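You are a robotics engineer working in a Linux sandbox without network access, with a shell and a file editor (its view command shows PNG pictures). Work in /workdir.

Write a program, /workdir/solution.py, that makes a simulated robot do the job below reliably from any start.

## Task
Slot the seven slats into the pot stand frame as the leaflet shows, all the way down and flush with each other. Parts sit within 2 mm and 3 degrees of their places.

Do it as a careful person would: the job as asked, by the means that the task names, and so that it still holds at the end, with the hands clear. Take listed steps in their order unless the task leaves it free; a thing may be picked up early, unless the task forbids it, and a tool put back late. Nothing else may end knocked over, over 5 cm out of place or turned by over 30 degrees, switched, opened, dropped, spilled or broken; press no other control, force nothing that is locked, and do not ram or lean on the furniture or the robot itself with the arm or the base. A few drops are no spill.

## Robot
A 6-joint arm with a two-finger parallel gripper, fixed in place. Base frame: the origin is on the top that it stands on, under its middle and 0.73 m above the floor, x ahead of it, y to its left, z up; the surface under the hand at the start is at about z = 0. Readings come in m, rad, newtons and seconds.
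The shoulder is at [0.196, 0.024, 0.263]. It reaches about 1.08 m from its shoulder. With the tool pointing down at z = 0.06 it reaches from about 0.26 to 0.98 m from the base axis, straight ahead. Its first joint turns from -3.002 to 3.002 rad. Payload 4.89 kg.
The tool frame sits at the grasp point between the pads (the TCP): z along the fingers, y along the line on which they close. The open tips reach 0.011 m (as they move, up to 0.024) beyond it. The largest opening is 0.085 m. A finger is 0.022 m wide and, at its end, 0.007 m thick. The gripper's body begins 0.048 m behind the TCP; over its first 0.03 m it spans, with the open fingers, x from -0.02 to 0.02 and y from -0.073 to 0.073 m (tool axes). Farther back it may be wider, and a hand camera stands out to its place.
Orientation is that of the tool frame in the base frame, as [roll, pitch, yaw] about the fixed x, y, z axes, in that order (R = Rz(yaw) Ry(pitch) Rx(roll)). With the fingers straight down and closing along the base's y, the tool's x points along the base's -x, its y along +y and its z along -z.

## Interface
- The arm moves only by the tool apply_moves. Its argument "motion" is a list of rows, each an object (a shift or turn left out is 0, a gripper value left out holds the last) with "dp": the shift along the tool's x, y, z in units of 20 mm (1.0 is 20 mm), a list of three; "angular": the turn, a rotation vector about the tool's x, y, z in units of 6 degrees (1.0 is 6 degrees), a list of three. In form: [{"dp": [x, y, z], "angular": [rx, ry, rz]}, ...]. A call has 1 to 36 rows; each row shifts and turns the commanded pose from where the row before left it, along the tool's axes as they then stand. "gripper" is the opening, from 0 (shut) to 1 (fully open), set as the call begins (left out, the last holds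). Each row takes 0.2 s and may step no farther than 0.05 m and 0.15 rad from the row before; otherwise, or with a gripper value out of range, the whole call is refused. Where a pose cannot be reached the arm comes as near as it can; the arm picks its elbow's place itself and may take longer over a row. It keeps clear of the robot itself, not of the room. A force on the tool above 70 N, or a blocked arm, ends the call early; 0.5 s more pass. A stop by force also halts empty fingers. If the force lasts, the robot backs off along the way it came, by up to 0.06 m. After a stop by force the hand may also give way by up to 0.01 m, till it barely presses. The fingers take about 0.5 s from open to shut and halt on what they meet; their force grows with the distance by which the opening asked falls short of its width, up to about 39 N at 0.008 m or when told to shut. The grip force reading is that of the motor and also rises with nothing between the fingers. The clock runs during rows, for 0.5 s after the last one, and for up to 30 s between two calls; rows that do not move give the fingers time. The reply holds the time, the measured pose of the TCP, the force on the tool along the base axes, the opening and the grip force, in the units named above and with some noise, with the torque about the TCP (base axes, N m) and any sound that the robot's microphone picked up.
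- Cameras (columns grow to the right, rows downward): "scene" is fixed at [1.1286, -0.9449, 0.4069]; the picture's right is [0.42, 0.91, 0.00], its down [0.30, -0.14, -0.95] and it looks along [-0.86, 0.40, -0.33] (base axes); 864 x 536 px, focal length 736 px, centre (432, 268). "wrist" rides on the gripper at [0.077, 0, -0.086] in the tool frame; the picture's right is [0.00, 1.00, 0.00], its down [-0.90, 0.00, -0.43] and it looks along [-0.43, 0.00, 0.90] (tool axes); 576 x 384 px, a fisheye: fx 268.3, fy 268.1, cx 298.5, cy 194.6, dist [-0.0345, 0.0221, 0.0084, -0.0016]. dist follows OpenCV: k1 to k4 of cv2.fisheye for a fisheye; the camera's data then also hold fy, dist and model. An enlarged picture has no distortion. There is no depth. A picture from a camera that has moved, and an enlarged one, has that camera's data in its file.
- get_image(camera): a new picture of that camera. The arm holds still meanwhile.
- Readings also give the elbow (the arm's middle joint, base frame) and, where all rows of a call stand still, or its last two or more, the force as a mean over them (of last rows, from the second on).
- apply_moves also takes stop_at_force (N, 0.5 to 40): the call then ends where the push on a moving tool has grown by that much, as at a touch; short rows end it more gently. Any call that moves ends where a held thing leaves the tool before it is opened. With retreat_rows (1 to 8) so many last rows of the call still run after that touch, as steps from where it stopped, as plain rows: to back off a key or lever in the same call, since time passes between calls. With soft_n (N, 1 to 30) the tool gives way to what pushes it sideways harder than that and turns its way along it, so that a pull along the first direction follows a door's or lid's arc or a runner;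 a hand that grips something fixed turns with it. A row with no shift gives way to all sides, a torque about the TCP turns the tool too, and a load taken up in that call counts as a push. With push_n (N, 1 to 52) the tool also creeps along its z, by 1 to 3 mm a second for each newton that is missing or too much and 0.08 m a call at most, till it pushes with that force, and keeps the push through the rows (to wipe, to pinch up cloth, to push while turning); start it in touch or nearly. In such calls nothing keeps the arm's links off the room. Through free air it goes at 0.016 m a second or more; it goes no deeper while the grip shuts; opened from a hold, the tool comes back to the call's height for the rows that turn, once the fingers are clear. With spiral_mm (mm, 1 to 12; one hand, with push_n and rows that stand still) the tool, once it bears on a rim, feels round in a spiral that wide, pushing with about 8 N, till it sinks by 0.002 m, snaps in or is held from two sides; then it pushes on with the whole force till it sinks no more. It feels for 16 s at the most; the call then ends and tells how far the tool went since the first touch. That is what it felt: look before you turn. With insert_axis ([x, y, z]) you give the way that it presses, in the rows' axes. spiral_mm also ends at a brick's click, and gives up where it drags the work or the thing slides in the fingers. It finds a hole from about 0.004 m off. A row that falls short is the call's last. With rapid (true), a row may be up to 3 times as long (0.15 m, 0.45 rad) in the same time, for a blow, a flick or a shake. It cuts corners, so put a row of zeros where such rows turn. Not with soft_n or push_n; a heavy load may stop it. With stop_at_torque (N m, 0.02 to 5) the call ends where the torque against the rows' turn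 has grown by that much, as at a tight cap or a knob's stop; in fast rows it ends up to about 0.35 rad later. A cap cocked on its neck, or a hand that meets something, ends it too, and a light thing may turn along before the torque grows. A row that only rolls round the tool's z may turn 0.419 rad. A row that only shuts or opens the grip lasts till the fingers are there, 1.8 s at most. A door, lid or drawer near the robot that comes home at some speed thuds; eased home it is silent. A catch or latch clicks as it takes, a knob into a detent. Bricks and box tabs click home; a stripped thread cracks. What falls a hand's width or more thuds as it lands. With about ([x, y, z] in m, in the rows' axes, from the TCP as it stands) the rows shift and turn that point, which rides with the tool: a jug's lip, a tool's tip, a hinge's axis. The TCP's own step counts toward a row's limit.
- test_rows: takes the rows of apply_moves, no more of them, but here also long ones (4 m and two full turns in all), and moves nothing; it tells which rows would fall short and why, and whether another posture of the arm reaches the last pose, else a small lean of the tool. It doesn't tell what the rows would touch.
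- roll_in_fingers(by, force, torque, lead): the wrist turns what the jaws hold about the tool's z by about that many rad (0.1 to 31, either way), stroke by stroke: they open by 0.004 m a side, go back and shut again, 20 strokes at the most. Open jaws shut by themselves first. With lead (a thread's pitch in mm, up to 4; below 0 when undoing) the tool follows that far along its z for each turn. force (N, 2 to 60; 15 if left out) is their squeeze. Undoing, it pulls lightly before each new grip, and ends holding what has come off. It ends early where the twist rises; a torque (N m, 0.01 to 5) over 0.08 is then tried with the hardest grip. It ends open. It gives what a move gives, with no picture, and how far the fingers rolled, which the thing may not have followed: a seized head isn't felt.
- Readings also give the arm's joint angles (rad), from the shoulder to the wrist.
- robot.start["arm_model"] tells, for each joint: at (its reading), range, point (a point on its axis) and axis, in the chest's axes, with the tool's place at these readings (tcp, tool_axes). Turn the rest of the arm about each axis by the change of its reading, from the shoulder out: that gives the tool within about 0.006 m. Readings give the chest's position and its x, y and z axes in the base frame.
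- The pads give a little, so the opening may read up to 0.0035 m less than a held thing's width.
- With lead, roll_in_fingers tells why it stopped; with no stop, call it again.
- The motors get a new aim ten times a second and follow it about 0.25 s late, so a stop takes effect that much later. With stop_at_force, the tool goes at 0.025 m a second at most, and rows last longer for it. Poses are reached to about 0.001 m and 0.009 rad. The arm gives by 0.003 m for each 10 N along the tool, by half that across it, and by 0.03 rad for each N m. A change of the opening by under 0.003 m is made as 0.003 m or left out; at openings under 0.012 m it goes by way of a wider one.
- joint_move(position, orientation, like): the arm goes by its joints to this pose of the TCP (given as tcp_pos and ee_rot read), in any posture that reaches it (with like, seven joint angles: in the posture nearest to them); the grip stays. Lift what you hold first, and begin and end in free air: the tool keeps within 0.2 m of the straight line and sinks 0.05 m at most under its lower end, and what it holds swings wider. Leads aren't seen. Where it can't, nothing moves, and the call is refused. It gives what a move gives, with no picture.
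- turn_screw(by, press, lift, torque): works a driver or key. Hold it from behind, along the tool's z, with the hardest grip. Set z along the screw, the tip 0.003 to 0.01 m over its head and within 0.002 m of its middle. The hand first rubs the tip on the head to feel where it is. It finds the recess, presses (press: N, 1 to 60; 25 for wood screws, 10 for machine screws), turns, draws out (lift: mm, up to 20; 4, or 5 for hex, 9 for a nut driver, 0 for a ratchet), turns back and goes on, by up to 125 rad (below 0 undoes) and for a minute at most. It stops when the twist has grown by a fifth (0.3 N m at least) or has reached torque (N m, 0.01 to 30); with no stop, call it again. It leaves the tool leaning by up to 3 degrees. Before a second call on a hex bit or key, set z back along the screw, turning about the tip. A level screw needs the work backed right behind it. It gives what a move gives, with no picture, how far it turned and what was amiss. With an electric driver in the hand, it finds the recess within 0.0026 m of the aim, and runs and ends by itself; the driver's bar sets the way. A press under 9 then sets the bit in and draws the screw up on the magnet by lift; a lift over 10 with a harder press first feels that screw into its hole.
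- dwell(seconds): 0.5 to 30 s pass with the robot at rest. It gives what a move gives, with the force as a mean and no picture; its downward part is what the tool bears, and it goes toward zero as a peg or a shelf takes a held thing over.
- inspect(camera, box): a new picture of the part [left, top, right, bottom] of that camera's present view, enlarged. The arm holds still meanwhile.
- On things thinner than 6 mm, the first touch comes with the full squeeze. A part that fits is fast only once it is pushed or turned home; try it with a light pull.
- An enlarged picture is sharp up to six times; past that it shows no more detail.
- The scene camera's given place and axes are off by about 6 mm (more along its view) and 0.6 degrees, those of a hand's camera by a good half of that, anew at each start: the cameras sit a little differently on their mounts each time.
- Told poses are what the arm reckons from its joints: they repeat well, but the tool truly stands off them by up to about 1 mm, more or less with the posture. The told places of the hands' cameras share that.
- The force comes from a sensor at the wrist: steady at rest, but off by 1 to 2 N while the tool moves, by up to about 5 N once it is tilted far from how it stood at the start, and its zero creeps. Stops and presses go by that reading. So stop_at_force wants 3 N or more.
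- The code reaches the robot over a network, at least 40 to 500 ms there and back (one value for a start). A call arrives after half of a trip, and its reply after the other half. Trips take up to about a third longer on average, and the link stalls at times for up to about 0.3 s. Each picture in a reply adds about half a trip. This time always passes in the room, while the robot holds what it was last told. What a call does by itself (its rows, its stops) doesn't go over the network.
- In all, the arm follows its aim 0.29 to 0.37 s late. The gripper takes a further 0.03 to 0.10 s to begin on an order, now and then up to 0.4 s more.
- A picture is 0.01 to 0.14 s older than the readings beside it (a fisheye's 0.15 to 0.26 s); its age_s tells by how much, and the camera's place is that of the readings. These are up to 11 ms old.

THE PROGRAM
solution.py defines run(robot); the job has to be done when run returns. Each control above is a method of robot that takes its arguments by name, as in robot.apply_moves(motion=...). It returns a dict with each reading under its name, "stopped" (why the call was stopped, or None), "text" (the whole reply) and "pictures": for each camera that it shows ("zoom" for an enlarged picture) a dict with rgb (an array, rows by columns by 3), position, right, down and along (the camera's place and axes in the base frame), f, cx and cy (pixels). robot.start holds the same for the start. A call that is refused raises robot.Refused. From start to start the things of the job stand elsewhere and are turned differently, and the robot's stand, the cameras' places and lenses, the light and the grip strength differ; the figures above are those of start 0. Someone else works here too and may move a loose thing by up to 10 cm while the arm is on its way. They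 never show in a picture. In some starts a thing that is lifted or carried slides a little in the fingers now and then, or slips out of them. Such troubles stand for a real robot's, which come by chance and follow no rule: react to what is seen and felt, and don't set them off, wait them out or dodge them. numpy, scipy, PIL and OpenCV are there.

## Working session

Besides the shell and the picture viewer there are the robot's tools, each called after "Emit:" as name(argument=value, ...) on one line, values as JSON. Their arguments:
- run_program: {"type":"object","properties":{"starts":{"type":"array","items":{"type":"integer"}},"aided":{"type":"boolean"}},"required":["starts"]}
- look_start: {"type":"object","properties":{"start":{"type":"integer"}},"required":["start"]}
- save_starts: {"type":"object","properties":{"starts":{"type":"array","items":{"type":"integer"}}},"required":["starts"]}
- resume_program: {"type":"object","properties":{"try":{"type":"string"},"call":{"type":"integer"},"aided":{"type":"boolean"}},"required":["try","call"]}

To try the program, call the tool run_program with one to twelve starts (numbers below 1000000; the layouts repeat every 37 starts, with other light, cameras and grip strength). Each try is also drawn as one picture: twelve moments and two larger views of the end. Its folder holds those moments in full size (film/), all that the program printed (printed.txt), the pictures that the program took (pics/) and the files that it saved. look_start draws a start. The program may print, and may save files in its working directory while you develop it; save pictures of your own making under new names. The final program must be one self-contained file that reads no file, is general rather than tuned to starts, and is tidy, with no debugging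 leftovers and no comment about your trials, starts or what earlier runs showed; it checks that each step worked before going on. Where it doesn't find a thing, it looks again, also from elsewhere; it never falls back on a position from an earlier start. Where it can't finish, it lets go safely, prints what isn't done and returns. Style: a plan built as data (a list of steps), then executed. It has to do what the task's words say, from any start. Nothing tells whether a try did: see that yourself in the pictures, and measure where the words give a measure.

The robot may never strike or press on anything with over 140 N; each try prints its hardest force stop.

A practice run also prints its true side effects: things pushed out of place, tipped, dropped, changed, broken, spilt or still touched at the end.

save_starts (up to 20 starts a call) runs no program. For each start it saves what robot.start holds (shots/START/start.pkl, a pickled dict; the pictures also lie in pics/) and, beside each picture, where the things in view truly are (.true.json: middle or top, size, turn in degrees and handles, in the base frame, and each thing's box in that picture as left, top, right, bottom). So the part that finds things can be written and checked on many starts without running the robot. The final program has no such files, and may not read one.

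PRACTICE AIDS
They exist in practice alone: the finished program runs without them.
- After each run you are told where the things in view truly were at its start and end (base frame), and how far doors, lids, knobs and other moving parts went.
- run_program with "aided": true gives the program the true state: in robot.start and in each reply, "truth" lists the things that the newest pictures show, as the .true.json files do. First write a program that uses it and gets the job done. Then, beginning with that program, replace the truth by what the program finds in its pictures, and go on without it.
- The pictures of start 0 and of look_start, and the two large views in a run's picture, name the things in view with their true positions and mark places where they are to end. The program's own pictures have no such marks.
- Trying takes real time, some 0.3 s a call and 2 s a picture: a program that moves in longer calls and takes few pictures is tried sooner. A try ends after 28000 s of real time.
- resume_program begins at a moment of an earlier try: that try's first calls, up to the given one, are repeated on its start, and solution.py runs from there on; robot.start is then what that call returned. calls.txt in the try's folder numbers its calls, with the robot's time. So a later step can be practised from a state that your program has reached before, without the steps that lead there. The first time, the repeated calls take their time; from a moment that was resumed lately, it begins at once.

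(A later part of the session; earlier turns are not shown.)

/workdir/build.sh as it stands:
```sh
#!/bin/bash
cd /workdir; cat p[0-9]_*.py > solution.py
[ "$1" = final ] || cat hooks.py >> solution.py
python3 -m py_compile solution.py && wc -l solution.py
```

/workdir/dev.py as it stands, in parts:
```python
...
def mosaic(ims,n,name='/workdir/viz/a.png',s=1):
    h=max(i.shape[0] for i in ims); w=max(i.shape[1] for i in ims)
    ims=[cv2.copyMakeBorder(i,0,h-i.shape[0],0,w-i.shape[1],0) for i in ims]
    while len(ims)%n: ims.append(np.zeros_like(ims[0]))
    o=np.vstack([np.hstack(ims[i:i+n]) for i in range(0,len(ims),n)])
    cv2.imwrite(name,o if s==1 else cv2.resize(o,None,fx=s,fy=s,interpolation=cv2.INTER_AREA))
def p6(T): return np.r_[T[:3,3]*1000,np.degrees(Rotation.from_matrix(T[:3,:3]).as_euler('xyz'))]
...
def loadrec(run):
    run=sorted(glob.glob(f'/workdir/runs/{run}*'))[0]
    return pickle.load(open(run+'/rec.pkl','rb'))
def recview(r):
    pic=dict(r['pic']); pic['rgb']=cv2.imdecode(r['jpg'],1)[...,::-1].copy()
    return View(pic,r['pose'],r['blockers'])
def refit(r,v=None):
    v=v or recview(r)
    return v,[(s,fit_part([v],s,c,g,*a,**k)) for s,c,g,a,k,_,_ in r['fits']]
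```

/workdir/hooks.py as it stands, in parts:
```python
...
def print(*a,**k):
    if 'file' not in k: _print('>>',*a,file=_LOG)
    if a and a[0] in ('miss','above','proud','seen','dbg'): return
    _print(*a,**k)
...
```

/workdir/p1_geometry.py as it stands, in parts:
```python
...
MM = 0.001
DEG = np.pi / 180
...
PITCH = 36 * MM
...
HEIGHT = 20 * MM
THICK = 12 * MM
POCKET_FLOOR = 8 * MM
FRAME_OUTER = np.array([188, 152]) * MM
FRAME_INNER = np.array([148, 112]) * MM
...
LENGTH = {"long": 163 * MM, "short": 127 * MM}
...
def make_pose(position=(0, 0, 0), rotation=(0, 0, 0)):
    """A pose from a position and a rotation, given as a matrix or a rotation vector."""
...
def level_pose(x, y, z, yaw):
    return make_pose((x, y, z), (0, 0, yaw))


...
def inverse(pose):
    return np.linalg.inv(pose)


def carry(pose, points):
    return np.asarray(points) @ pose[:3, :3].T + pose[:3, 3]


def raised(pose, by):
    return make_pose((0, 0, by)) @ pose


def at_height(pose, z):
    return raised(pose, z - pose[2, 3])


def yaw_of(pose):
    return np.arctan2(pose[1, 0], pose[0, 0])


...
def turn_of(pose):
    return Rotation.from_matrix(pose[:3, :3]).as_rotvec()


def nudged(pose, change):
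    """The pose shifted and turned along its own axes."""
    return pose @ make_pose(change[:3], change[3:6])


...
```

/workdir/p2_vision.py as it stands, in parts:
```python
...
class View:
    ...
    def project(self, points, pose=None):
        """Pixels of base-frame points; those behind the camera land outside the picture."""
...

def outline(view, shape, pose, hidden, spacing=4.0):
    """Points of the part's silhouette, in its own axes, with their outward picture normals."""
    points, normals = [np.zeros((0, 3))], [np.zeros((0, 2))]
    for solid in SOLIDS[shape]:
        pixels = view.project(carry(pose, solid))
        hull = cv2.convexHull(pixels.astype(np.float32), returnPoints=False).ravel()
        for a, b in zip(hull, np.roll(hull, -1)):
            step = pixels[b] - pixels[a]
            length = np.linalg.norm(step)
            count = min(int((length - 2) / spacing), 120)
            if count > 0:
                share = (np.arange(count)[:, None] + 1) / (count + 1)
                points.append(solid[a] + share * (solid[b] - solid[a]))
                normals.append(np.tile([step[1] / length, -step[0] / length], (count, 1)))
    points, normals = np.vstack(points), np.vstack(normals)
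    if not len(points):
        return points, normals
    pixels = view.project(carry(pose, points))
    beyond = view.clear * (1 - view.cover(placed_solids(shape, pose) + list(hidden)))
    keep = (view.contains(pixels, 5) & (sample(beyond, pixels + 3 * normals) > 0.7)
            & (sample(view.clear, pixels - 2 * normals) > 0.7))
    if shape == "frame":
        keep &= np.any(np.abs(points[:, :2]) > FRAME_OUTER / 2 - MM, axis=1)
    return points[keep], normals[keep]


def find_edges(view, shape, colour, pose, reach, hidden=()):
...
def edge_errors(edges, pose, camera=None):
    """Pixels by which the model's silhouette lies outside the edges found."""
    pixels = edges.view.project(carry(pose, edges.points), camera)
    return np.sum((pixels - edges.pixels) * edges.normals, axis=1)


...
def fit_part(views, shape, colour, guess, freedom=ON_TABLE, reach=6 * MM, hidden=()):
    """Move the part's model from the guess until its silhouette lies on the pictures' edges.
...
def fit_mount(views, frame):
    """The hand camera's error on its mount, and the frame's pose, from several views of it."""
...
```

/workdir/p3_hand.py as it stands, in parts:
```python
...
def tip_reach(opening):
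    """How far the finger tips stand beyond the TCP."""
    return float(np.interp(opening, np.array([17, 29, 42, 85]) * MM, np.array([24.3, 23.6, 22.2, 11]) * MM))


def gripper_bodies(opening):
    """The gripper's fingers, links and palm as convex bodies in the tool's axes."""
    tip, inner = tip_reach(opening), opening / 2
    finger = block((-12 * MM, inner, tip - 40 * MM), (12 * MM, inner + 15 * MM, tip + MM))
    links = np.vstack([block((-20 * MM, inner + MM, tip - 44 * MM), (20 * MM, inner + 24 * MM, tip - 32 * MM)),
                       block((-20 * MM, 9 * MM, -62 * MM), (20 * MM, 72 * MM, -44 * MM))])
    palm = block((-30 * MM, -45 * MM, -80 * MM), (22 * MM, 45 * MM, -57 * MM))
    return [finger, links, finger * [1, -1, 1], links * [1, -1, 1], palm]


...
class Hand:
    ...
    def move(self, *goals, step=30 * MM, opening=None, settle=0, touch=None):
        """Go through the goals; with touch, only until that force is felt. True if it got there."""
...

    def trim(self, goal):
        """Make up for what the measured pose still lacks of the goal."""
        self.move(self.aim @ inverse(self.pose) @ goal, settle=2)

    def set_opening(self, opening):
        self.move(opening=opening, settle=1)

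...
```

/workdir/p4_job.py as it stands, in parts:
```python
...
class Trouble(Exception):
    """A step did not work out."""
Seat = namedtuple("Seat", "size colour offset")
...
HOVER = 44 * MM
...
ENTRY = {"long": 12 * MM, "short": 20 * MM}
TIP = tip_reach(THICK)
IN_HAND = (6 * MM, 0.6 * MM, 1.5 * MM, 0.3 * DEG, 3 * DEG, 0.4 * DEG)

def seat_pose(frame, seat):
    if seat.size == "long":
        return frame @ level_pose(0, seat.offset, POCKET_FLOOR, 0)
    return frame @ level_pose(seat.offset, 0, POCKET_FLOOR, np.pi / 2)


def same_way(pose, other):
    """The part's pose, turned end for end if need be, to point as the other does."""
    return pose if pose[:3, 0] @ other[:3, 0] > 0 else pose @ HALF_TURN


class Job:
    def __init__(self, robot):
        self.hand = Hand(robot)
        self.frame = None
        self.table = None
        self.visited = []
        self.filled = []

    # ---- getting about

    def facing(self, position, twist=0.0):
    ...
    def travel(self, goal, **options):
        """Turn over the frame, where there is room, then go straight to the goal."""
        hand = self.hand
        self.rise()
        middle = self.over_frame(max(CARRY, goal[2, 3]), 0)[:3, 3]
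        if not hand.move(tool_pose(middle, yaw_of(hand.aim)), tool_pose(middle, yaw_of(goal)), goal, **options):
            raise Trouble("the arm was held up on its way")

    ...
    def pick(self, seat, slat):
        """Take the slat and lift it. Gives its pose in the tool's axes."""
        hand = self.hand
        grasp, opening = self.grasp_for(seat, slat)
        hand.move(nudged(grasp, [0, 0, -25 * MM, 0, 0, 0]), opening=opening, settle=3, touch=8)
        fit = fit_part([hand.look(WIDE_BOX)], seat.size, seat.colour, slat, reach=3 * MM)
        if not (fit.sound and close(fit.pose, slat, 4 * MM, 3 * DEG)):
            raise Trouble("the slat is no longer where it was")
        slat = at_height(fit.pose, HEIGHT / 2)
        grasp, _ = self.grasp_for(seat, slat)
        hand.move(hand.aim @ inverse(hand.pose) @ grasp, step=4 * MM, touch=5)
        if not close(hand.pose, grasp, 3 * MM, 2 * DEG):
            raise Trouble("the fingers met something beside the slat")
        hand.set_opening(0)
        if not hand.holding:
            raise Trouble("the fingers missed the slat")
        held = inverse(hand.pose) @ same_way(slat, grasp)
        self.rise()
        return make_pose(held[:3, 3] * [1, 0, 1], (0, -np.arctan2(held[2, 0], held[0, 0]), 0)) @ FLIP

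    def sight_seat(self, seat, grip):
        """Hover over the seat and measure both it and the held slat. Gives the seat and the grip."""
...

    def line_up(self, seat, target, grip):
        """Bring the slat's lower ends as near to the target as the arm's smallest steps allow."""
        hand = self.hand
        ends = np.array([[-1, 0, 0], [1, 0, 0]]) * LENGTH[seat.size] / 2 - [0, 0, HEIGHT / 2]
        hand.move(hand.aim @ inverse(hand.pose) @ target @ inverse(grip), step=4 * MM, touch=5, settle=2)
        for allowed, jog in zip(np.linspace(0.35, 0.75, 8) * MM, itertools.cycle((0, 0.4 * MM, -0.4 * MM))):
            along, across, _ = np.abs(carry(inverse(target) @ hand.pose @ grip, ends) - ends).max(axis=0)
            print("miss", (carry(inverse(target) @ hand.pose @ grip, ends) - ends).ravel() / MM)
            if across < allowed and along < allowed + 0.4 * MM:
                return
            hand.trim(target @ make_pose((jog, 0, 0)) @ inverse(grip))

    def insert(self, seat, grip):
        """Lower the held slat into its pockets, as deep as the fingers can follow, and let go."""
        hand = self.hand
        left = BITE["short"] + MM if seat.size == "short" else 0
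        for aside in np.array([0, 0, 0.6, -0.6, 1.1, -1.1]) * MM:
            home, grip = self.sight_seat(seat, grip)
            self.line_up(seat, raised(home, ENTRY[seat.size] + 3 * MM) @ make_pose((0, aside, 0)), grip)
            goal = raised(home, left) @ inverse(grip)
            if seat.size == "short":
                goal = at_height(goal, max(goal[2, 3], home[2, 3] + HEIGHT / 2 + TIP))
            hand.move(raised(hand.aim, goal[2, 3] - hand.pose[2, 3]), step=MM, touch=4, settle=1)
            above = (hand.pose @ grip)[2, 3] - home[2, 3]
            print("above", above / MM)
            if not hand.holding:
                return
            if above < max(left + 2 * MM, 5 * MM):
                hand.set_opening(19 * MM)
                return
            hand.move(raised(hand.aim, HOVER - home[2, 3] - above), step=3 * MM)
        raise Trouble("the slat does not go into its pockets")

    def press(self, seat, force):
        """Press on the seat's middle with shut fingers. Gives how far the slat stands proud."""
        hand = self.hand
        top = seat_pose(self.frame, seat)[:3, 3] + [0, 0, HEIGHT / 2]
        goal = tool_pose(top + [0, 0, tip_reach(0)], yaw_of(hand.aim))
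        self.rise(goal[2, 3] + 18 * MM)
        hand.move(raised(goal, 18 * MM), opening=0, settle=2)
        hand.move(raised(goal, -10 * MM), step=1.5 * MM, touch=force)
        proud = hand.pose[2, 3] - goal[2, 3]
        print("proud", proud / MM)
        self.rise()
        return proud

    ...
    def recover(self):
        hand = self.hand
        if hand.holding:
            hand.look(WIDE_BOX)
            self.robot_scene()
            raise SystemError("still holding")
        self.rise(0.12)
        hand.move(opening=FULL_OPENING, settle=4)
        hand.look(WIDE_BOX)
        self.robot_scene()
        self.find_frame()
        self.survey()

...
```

View /workdir/viz/a.png

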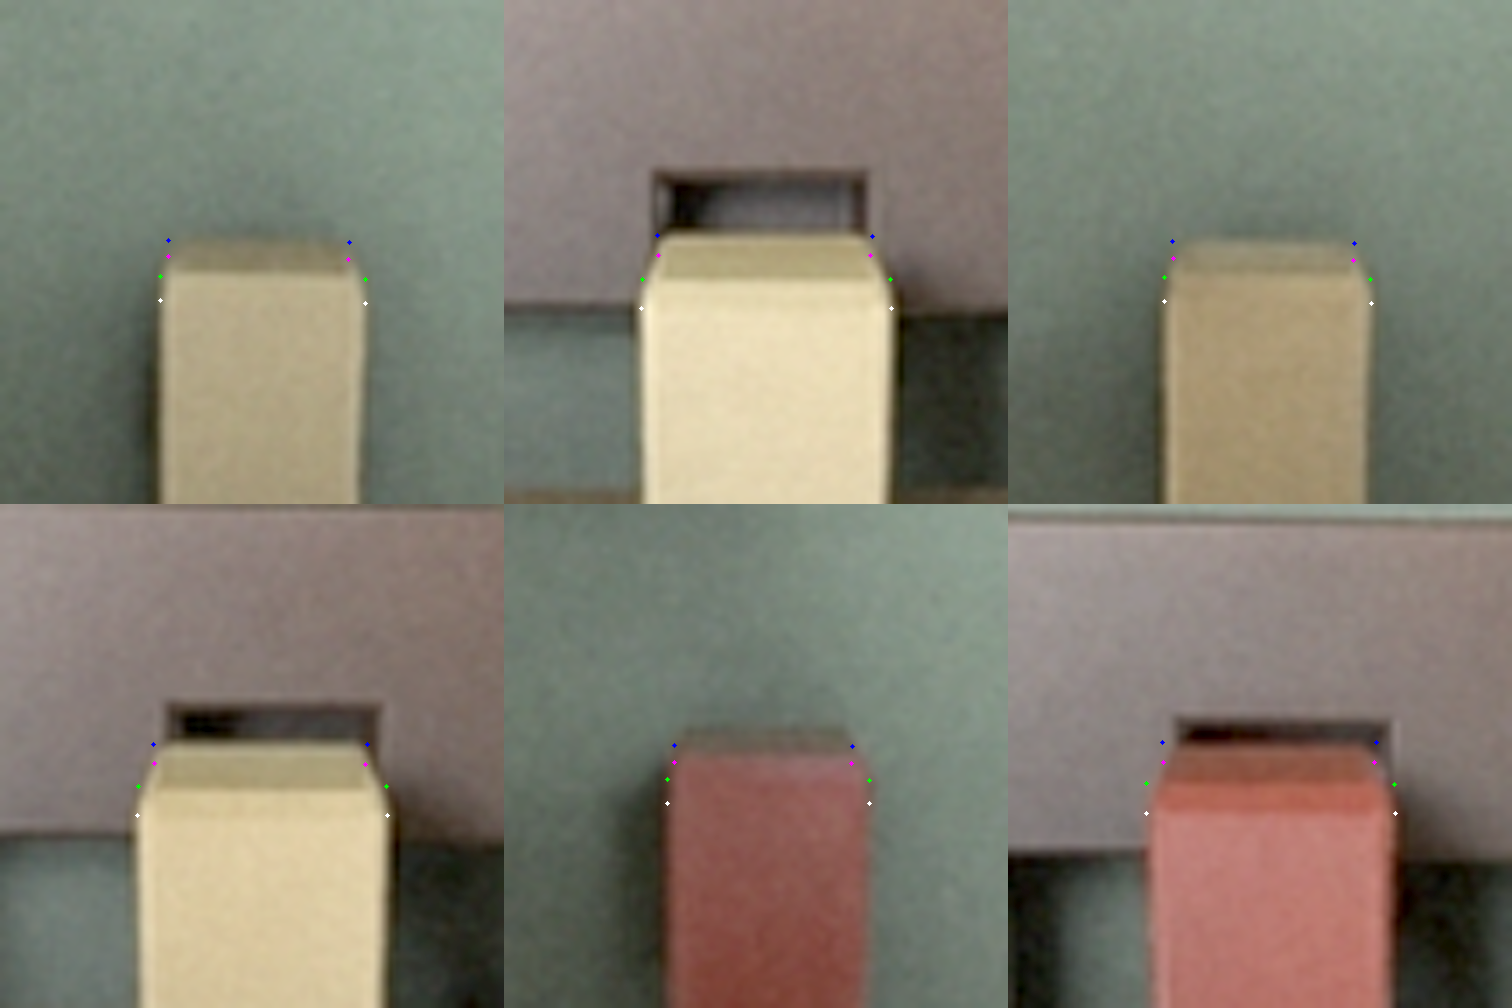

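```bash
cd /workdir && cat > t10.py <<'E'
from dev import *
ims=[]
for run in sys.argv[1:]:
  R=loadrec(run)
  cal=[r for r in R if r['who']=='calibrate'][:7]
  m0=inverse(R[1]['tool'])@R[1]['pose']
  vs=[recview(r) for r in cal]
  for v,r in zip(vs,cal): v.pose=r['tool']@m0
  err,frame=fit_mount(vs,cal[0]['fits'][0][2]); m=m0@err
  done={'long':0,'short':0}
  for i,r in enumerate(R):
    if r['who']=='sight_seat' and R[i-1]['who']=='pick' and len(r['fits'])>1:
        size=r['fits'][0][0]
        done[size]+=1
        if done[size] not in((2,) if size=='long' else (1,3)): continue
        v=recview(r); v.pose=r['tool']@m
        s,c,g,a,k,pose,sup=r['fits'][1]
        f=fit_part([v],s,c,pose,reach=2*MM,hidden=k['hidden']); pose=f.pose
        rel=inverse(pose)@r['fits'][0][5]; cam=(inverse(pose)@v.pose)[:3,3]
        ax=0 if size=='long' else 1
        off=np.round(rel[1-ax,3]/0.018)*0.018; sg=np.sign(cam[ax]); inner=FRAME_INNER[ax]/2
        def P(d,y,z=0.01):
            p=np.zeros(3); p[ax]=sg*(inner+d*MM); p[1-ax]=off+y*MM; p[2]=z; return v.project(carry(pose,p[None]))[0]
        cpt=P(9,0); K=7; w=36
        x0,y0=int(cpt[0]-w),int(cpt[1]-w)
        pad=cv2.copyMakeBorder(v.rgb[...,::-1].astype(np.uint8),100,100,100,100,0)
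        im=cv2.resize(pad[y0+100:y0+100+2*w,x0+100:x0+100+2*w],None,fx=K,fy=K,interpolation=cv2.INTER_CUBIC)
        im=np.clip((im/255.)**0.6*255,0,255).astype(np.uint8)
        for d,y in [(8,6.5),(8,-6.5),(8,0),(0,9),(0,-9),(0,13),(0,-13),(20,0),(20,8),(20,-8)]:
            p=(P(d,y)-[x0,y0]+.5)*K-.5; cv2.circle(im,tuple(np.round(p).astype(int)),2,(0,255,255),-1)
        ims.append(im); print(run,i,size,p6(pose),cam*1e3)
mosaic(ims,3)
E
python3 t10.py 011_start13 011_start2
```

```text
011_start13 26 long [ 382.14 -732.72   10.      0.      0.    139.99] [ 86.35  37.43 136.13]
011_start13 36 short [ 382.07 -732.68    9.89    0.      0.    140.21] [ 19.45 -77.79 145.03]
011_start13 54 short [ 382.03 -732.23   10.02    0.      0.    140.14] [ 56.31 -76.96 147.57]
011_start2 18 long [ 299.84 -672.51    9.5     0.      0.    140.62] [ 82.33  37.27 144.23]
011_start2 26 short [ 299.73 -672.9     9.47    0.      0.    140.6 ] [ 19.78 -80.7  149.12]
011_start2 38 short [ 299.13 -672.54    9.19    0.      0.    140.57] [ 53.   -81.48 148.99]
```

View /workdir/viz/a.png

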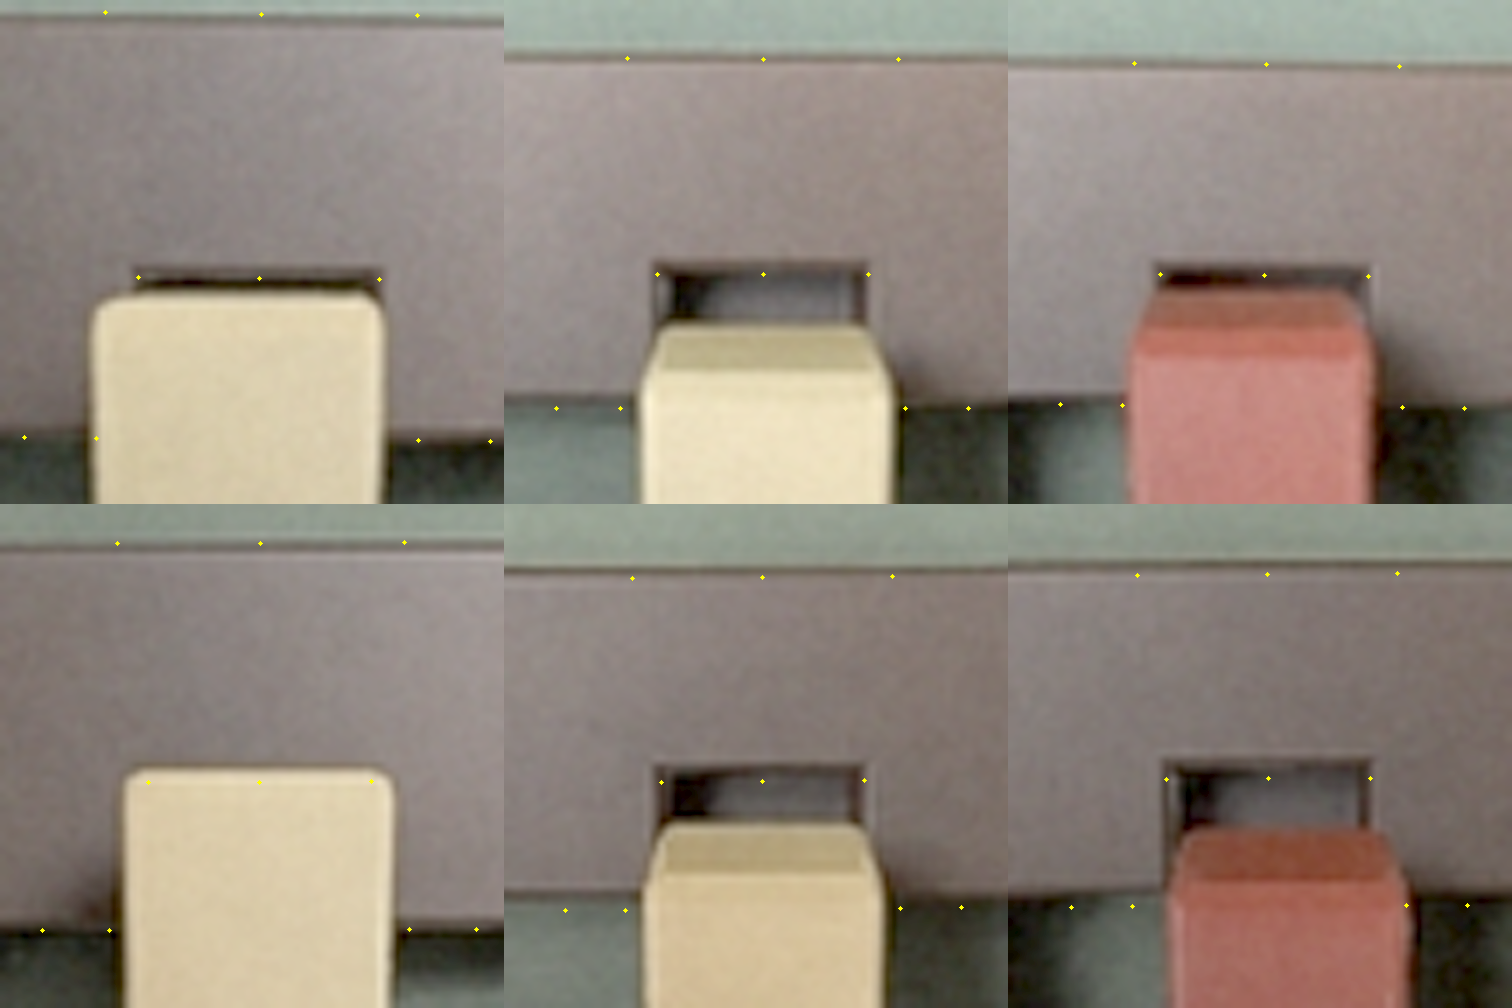

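```bash
cd /workdir && cat > t11.py <<'E'
from dev import *
def sides(f,v):
    e=f.edges[0]; er=edge_errors(e,f.pose); cam=(inverse(f.pose)@v.pose)[:3,3]
    x,y=e.points[:,:2].T; isx=np.abs(x)>0.093
    ax=0 if abs(cam[0])>abs(cam[1]) else 1
    ax=int(np.argmax(np.abs((inverse(f.pose)@v.pose)[:2,1])))
    sg=-np.sign((inverse(f.pose)@v.pose)[ax,1])
    on=isx if ax==0 else ~isx
    grp=[on&(e.points[:,ax]*sg>0),on&(e.points[:,ax]*sg<0),~on&(e.points[:,1-ax]>0),~on&(e.points[:,1-ax]<0)]
    return ' '.join('%5.2f(%3d)'%(np.median(er[g]) if g.any() else np.nan,g.sum()) for g in grp)
for run in sys.argv[1:]:
  R=loadrec(run)
  cal=[r for r in R if r['who']=='calibrate'][:7]
  m0=inverse(R[1]['tool'])@R[1]['pose']
  vs=[recview(r) for r in cal]
  for v,r in zip(vs,cal): v.pose=r['tool']@m0
  err,frame=fit_mount(vs,cal[0]['fits'][0][2]); m=m0@err
  print(run,p6(err))
  for i,r in enumerate(R):
    if r['who']=='sight_seat' and R[i-1]['who']=='pick' and len(r['fits'])>1:
        size=r['fits'][0][0]
        v=recview(r); v.pose=r['tool']@m
        s,c,g,a,k,pose,sup=r['fits'][1]
        f=fit_part([v],s,c,pose,reach=2*MM,hidden=k['hidden'])
        g=fit_part([v],s,c,at_height(pose,.01),(.02,.02,1.5*MM,.5*DEG,.5*DEG,.1),reach=2*MM,hidden=k['hidden'])
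        h=same_way(f.pose@(np.eye(4) if size=='long' else level_pose(0,0,0,np.pi/2)),r['fits'][0][5]); T=inverse(f.pose)@h
        print(i,size[:4],sides(f,v),'|',sides(g,v),p6(inverse(h)@g.pose@T), '%.2f'%(f.pose[2,3]*1e3))
E
python3 t11.py 011_start13 011_start2 011_start0 011_start1/ 2>&1 | tail -40
```

```text
011_start13 [-1.13 -1.38 -0.26 -0.13  0.61 -0.14]
19 long  0.04(122) -0.11(  2)  0.04( 71)  0.07( 71) |  0.00(122) -0.21(  2)  0.02( 71)  0.03( 71) [-0.    0.17 -0.04 -0.27 -0.02 -0.02] 9.86
26 long  0.07(121)  0.30(  2)  0.09( 64)  0.11( 58) |  0.01(120)  0.17(  2)  0.03( 64)  0.03( 58) [-0.01 -0.06 -0.05  0.07 -0.06  0.01] 10.00
32 long -0.01(123) -0.06(  3)  0.04( 63)  0.08( 64) | -0.02(123)  0.08(  3)  0.02( 63)  0.05( 64) [-0.01  0.07  0.05 -0.14 -0.02 -0.  ] 9.65
36 shor  0.06(116)  0.21(  1)  0.03( 68)  0.04( 83) |  0.07(116)  0.23(  1)  0.03( 68)  0.04( 83) [ 0.01  0.02  0.01 -0.02  0.01 -0.  ] 9.89
42 shor  0.09(115) -0.05(  1)  0.04( 83)  0.04( 66) |  0.11(115)  0.03(  1)  0.06( 83)  0.06( 66) [ 0.02  0.    0.04 -0.01  0.03  0.  ] 9.97
54 shor  0.10(103)  0.57(  2)  0.10( 57)  0.08( 39) |  0.04(103)  0.13(  2)  0.04( 57)  0.04( 39) [-0.04  0.04 -0.15 -0.13 -0.08 -0.  ] 10.02
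58 shor  0.08(102)  0.52(  1)  0.06( 37)  0.06( 56) |  0.04(102)   nan(  0)  0.03( 37)  0.04( 56) [-0.02  0.   -0.03  0.01 -0.01  0.  ] 9.91
011_start2 [-1.4  -2.87 -3.06 -0.09  0.09 -0.01]
11 long  0.05(122) -0.10(  2)  0.05( 69)  0.09( 69) |  0.01(122) -0.19(  2)  0.02( 69)  0.05( 69) [-0.    0.1  -0.05 -0.17 -0.02 -0.01] 9.22
18 long  0.07(119)  0.21(  3)  0.11( 61)  0.13( 70) | -0.03(120) -0.04(  3)  0.02( 61)  0.01( 70) [-0.03 -0.06 -0.13  0.04 -0.08  0.02] 9.50
22 long  0.14(120)  0.28(  2)  0.16( 79)  0.14( 62) |  0.01(120)  0.07(  2)  0.03( 79)  0.03( 62) [-0.02  0.05 -0.12 -0.04 -0.08 -0.01] 9.21
26 shor  0.23(112)  1.17(  1)  0.15( 65)  0.14( 82) |  0.17(112)  1.05(  1)  0.07( 65)  0.08( 82) [-0.04 -0.07 -0.07  0.06 -0.06  0.  ] 9.47
30 shor  0.25(113)  0.83(  1)  0.16( 82)  0.15( 67) |  0.18(113)  0.59(  1)  0.10( 82)  0.10( 67) [-0.04 -0.09 -0.11  0.11 -0.05 -0.  ] 9.52
38 shor  0.06(103)  1.01(  1)  0.08( 55)  0.09( 40) |  0.03(103)  0.79(  1)  0.04( 55)  0.05( 40) [-0.03  0.   -0.06 -0.05 -0.07  0.  ] 9.19
42 shor  0.17(104)  0.84(  1)  0.15( 44)  0.14( 55) |  0.09(104)  0.25(  1)  0.10( 44)  0.07( 55) [-0.01 -0.05 -0.21  0.18 -0.1  -0.03] 9.41
011_start0 [-1.39 -1.09  2.06 -0.1  -0.11  0.03]
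11 long -0.15(126) -0.79(  2) -0.13( 72) -0.12( 72) | -0.03(126) -0.36(  2) -0.01( 72) -0.00( 72) [ 0.02  0.15  0.15 -0.22  0.08 -0.02] 10.25
16 long -0.09(116) -0.74(  2) -0.08( 65) -0.08( 60) | -0.02(116) -0.03(  2) -0.00( 65)  0.01( 60) [-0.01 -0.12  0.26  0.28  0.08  0.02] 10.19
21 long -0.03(124) -0.97(  2) -0.05( 61)  0.06( 68) |  0.03(122)  0.16(  2)  0.02( 61)  0.10( 68) [-0.02  0.21  0.33 -0.45  0.08 -0.03] 10.53
25 shor -0.10(116) -0.30(  1) -0.15( 67) -0.12( 84) | -0.02(116) -0.13(  1) -0.04( 67) -0.02( 84) [ 0.06  0.02  0.11 -0.01  0.09 -0.01] 10.61
Traceback (most recent call last):
  File "/workdir/t11.py", line 12, in <module>
    R=loadrec(run)
  File "/workdir/dev.py", line 30, in loadrec
    return pickle.load(open(run+'/rec.pkl','rb'))
                       ~~~~^^^^^^^^^^^^^^^^^^^^^
NotADirectoryError: [Errno 20] Not a directory: '/workdir/runs/011_start1/calls.txt/rec.pkl'
```

```bash
cd /workdir && python3 - <<'E'
import re
s=open('p2_vision.py').read()
old='''    if shape == "frame":
        keep &= np.any(np.abs(points[:, :2]) > FRAME_OUTER / 2 - MM, axis=1)
    return points[keep], normals[keep]
'''
new='''    if shape == "frame":
        keep &= np.any(np.abs(points[:, :2]) > FRAME_OUTER / 2 - MM, axis=1)
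        points = above_mirroring_faces(points, (inverse(pose) @ view.pose)[:3, 3])
    return points[keep], normals[keep]
'''
assert old in s
s=s.replace(old,new)
old='''def outline(view,'''
new='''def above_mirroring_faces(points, eye):
    """A wall seen nearly edge-on mirrors the mat, so the frame seems to end at its upper edge."""
    on_wall = np.abs(points[:, :2]) > FRAME_OUTER / 2 - 0.1 * MM
    edge_on = np.abs(eye[:2] - points[:, :2]) < np.tan(4 * DEG) * eye[2]
    mirrored = np.any(on_wall & edge_on, axis=1) & (points[:, 2] < 0)
    return np.where(mirrored[:, None], points * [1, 1, -1], points)


def outline(view,'''
s=s.replace(old,new,1)
open('p2_vision.py','w').write(s)
E
python3 t10.py 011_start13 011_start2; cat > t12.py <<'E'
from dev import *
for run,size,seat in (('014','short',Seat('short','pale',PITCH/2)),('015','long',Seat('long','pale',PITCH))):
  R=loadrec(run); out=[]
  for r in R:
    if r['who']=='run' and len(r['fits'])==2:
        v,f=refit(r); home=same_way(seat_pose(f[1][1].pose,seat),f[0][1].pose); out.append(p6(inverse(home)@f[0][1].pose)[:2])
  print(run,np.array(out).T)
E
python3 t12.py
```

```text
011_start13 26 long [ 382.39 -732.86   10.26    0.      0.    139.82] [ 86.2   37.33 136.2 ]
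011_start13 36 short [ 382.06 -732.72   10.16    0.      0.    140.01] [ 19.33 -77.41 145.09]
011_start13 54 short [ 381.92 -732.44   10.13    0.      0.    139.99] [ 56.14 -76.71 147.77]
011_start2 18 long [ 299.88 -672.52    9.58    0.      0.    140.58] [ 82.35  37.26 144.24]
011_start2 26 short [ 300.05 -672.53    9.52    0.      0.    140.54] [ 19.78 -80.19 149.16]
011_start2 38 short [ 299.52 -672.13    9.21    0.      0.    140.58] [ 52.93 -80.93 149.06]
014 [[ 0.31  0.31  0.26  0.3   0.22  0.31  0.37  0.41  0.36  0.42]
 [ 0.08  0.36 -0.12  0.02 -0.14 -0.23 -0.32  0.52 -0.32  0.51]]
015 [[-0.02  0.52 -0.18  0.49 -0.16  0.51  0.5   0.5   0.16  0.3 ]
 [ 0.1   0.15 -0.03  0.22 -0.05  0.26 -0.    0.61 -0.18  0.63]]
```

View /workdir/viz/a.png

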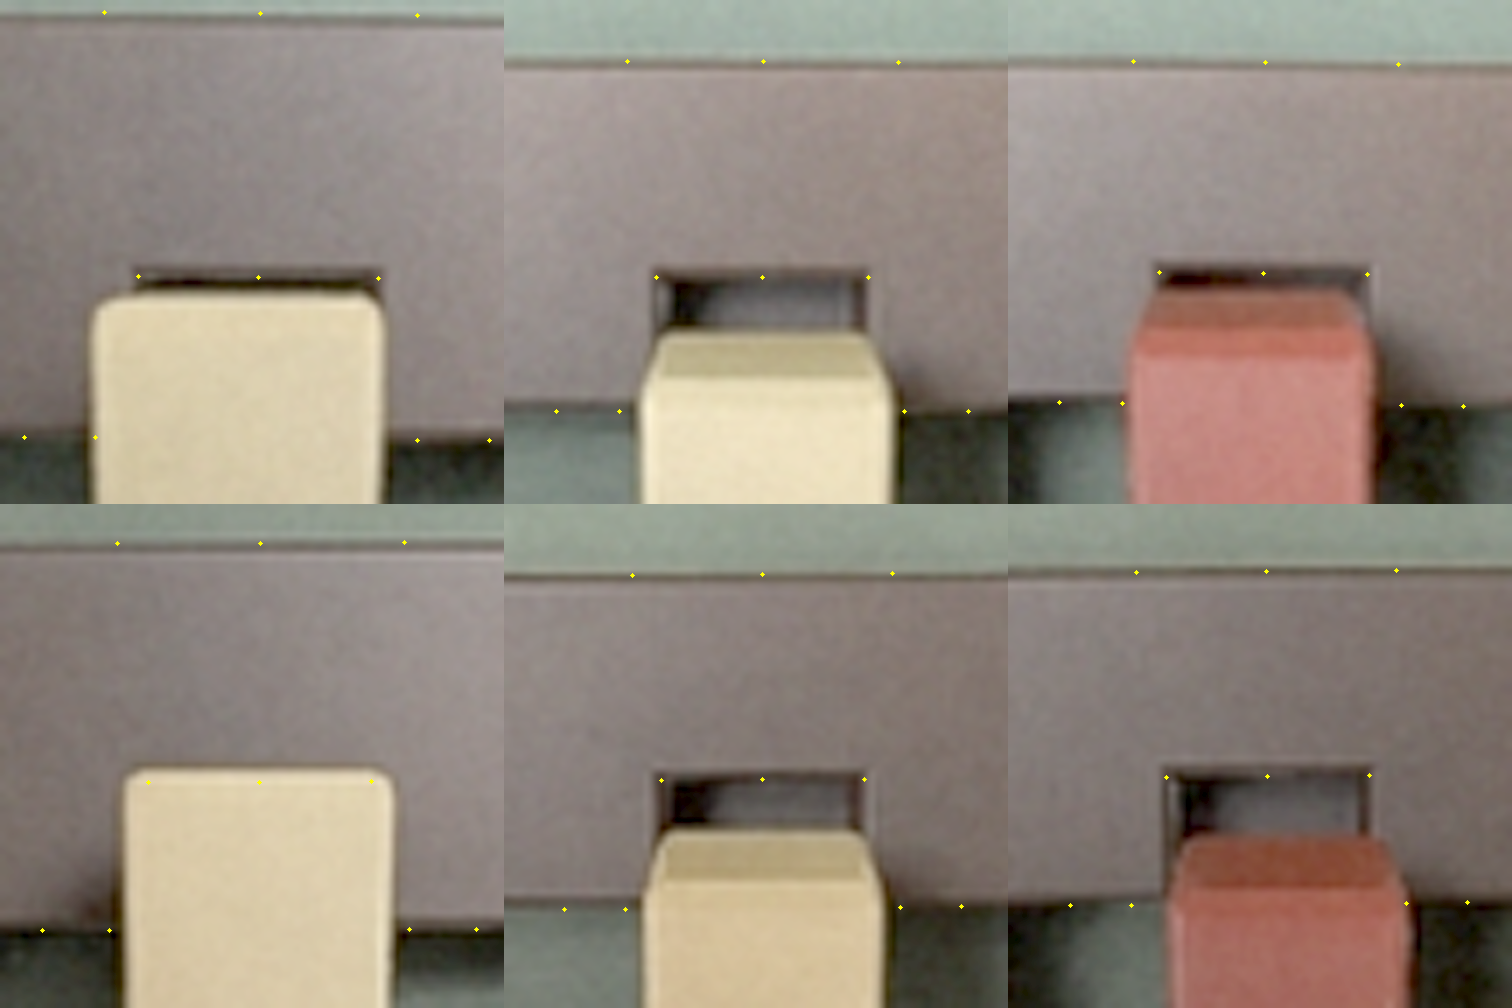

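```bash
cd /workdir && python3 - <<'E'
s=open('p3_hand.py').read()
old=s[s.index('    def trim(self, goal):'):s.index('    def set_opening')]
new='''    def toward(self, goal, **options):
        """Move by what the measured pose lacks of the goal."""
        return self.move(self.aim @ inverse(self.pose) @ goal, **options)

    def work_down(self, force, radius):
        """Push straight down with that force while circling a little, as one eases a part in."""
        axes = self.aim[:3, :3]
        ring = np.array([(0, 0), (1, 0), (0, 1), (-1, 0), (0, -1), (1, 0), (0, 0)]) * radius
        steps = [level_pose(0, 0, 0, yaw_of(self.aim))[:3, :2] @ step @ axes for step in np.diff(ring, axis=0)]
        rows = [{"dp": (dp / (20 * MM)).tolist()} for step in steps for dp in (step, 0 * step)]
        self.reading = self.robot.apply_moves(motion=rows, push_n=force, insert_axis=(-axes[2]).tolist())
        self.aim = make_pose(self.pose[:3, 3], axes)

'''
s=s.replace(old,new)
open('p3_hand.py','w').write(s)

s=open('p4_job.py').read()
old=s[s.index('    def line_up('):s.index('    def press(')]
new='''    def line_up(self, seat, target, grip):
        """Bring the slat over the target. The arm's steps are coarse, so its misses are averaged out."""
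        hand = self.hand
        goal = target @ inverse(grip)
        ends = np.array([[-1, 0, 0], [1, 0, 0]]) * LENGTH[seat.size] / 2 - [0, 0, HEIGHT / 2]
        hand.toward(goal, step=4 * MM, touch=5, settle=2)
        for count in range(2, 7):
            miss = inverse(hand.pose) @ goal
            aim = nudged(hand.aim, np.append(miss[:3, 3], turn_of(miss)) / count)
            hand.move(raised(nudged(aim, [2 * MM, 2 * MM, 0, 0, 0, 1.5 * DEG]), 2 * MM), aim, settle=2)
            off = carry(inverse(target) @ hand.pose @ grip, ends) - ends
            print("miss", off.ravel() / MM)
            if np.abs(off[:, :2]).max() < (0.3 + 0.1 * count) * MM:
                return

    def insert(self, seat, grip):
        """Lower the held slat into its pockets, as deep as the fingers can follow, and let go."""
        hand = self.hand
        for _ in range(4):
            home, grip = self.sight_seat(seat, grip)
            self.line_up(seat, raised(home, ENTRY[seat.size] + 3 * MM), grip)
            lowest = (home @ inverse(grip))[2, 3]
            if seat.size == "short":
                lowest = max(lowest, POCKET_FLOOR + HEIGHT + finger_drop(hand.pose, THICK))
            hand.move(raised(hand.aim, lowest - hand.pose[2, 3]), step=MM, touch=8, settle=1)
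            print("above", (hand.pose[2, 3] - lowest) / MM, ((hand.pose @ grip)[2, 3] - home[2, 3]) / MM)
            if hand.holding and hand.pose[2, 3] > lowest + SPARE[seat.size]:
                hand.work_down(6, 1.2 * MM)
                print("above", "wiggled", (hand.pose[2, 3] - lowest) / MM, ((hand.pose @ grip)[2, 3] - home[2, 3]) / MM, hand.reading["text"][-200:])
            if not hand.holding or hand.pose[2, 3] < lowest + SPARE[seat.size]:
                hand.set_opening(19 * MM)
                return
            hand.move(raised(hand.aim, HOVER - (hand.pose @ grip)[2, 3]), step=3 * MM)
        raise Trouble("the slat does not go into its pockets")

    def put_back(self):
        """Set the held slat down where it was taken from."""
        hand = self.hand
        self.travel(raised(self.taken_at, 40 * MM))
        hand.move(raised(self.taken_at, -4 * MM), step=2 * MM, touch=6)
        hand.set_opening(22 * MM)

'''
s=s.replace(old,new)
s=s.replace('''        hand.move(hand.aim @ inverse(hand.pose) @ grasp, step=4 * MM, touch=5)
''','''        hand.toward(grasp, step=4 * MM, touch=5)
''')
s=s.replace('''        held = inverse(hand.pose) @ same_way(slat, grasp)
''','''        held, self.taken_at = inverse(hand.pose) @ same_way(slat, grasp), hand.pose
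''')
s=s.replace('''        self.filled = []

''','''        self.filled = []
        self.taken_at = None

''',1)
s=s.replace('''TIP = tip_reach(THICK)
''','''SPARE = {"long": 5 * MM, "short": 2.5 * MM}
TIP = tip_reach(THICK)
''')
s=s.replace('''            raise SystemError("still holding")
''','''            self.put_back()
''')
open('p4_job.py','w').write(s)
s=open('p3_hand.py').read()
s=s.replace('''def gripper_bodies(''','''def finger_drop(pose, opening):
    """How far the fingers' lowest corner lies under the TCP."""
    return np.abs(pose[2, :3]) @ [11 * MM, opening / 2 + 7 * MM, tip_reach(opening)]


def gripper_bodies(''')
open('p3_hand.py','w').write(s)
E
./build.sh
```

```text
1016 solution.py
```

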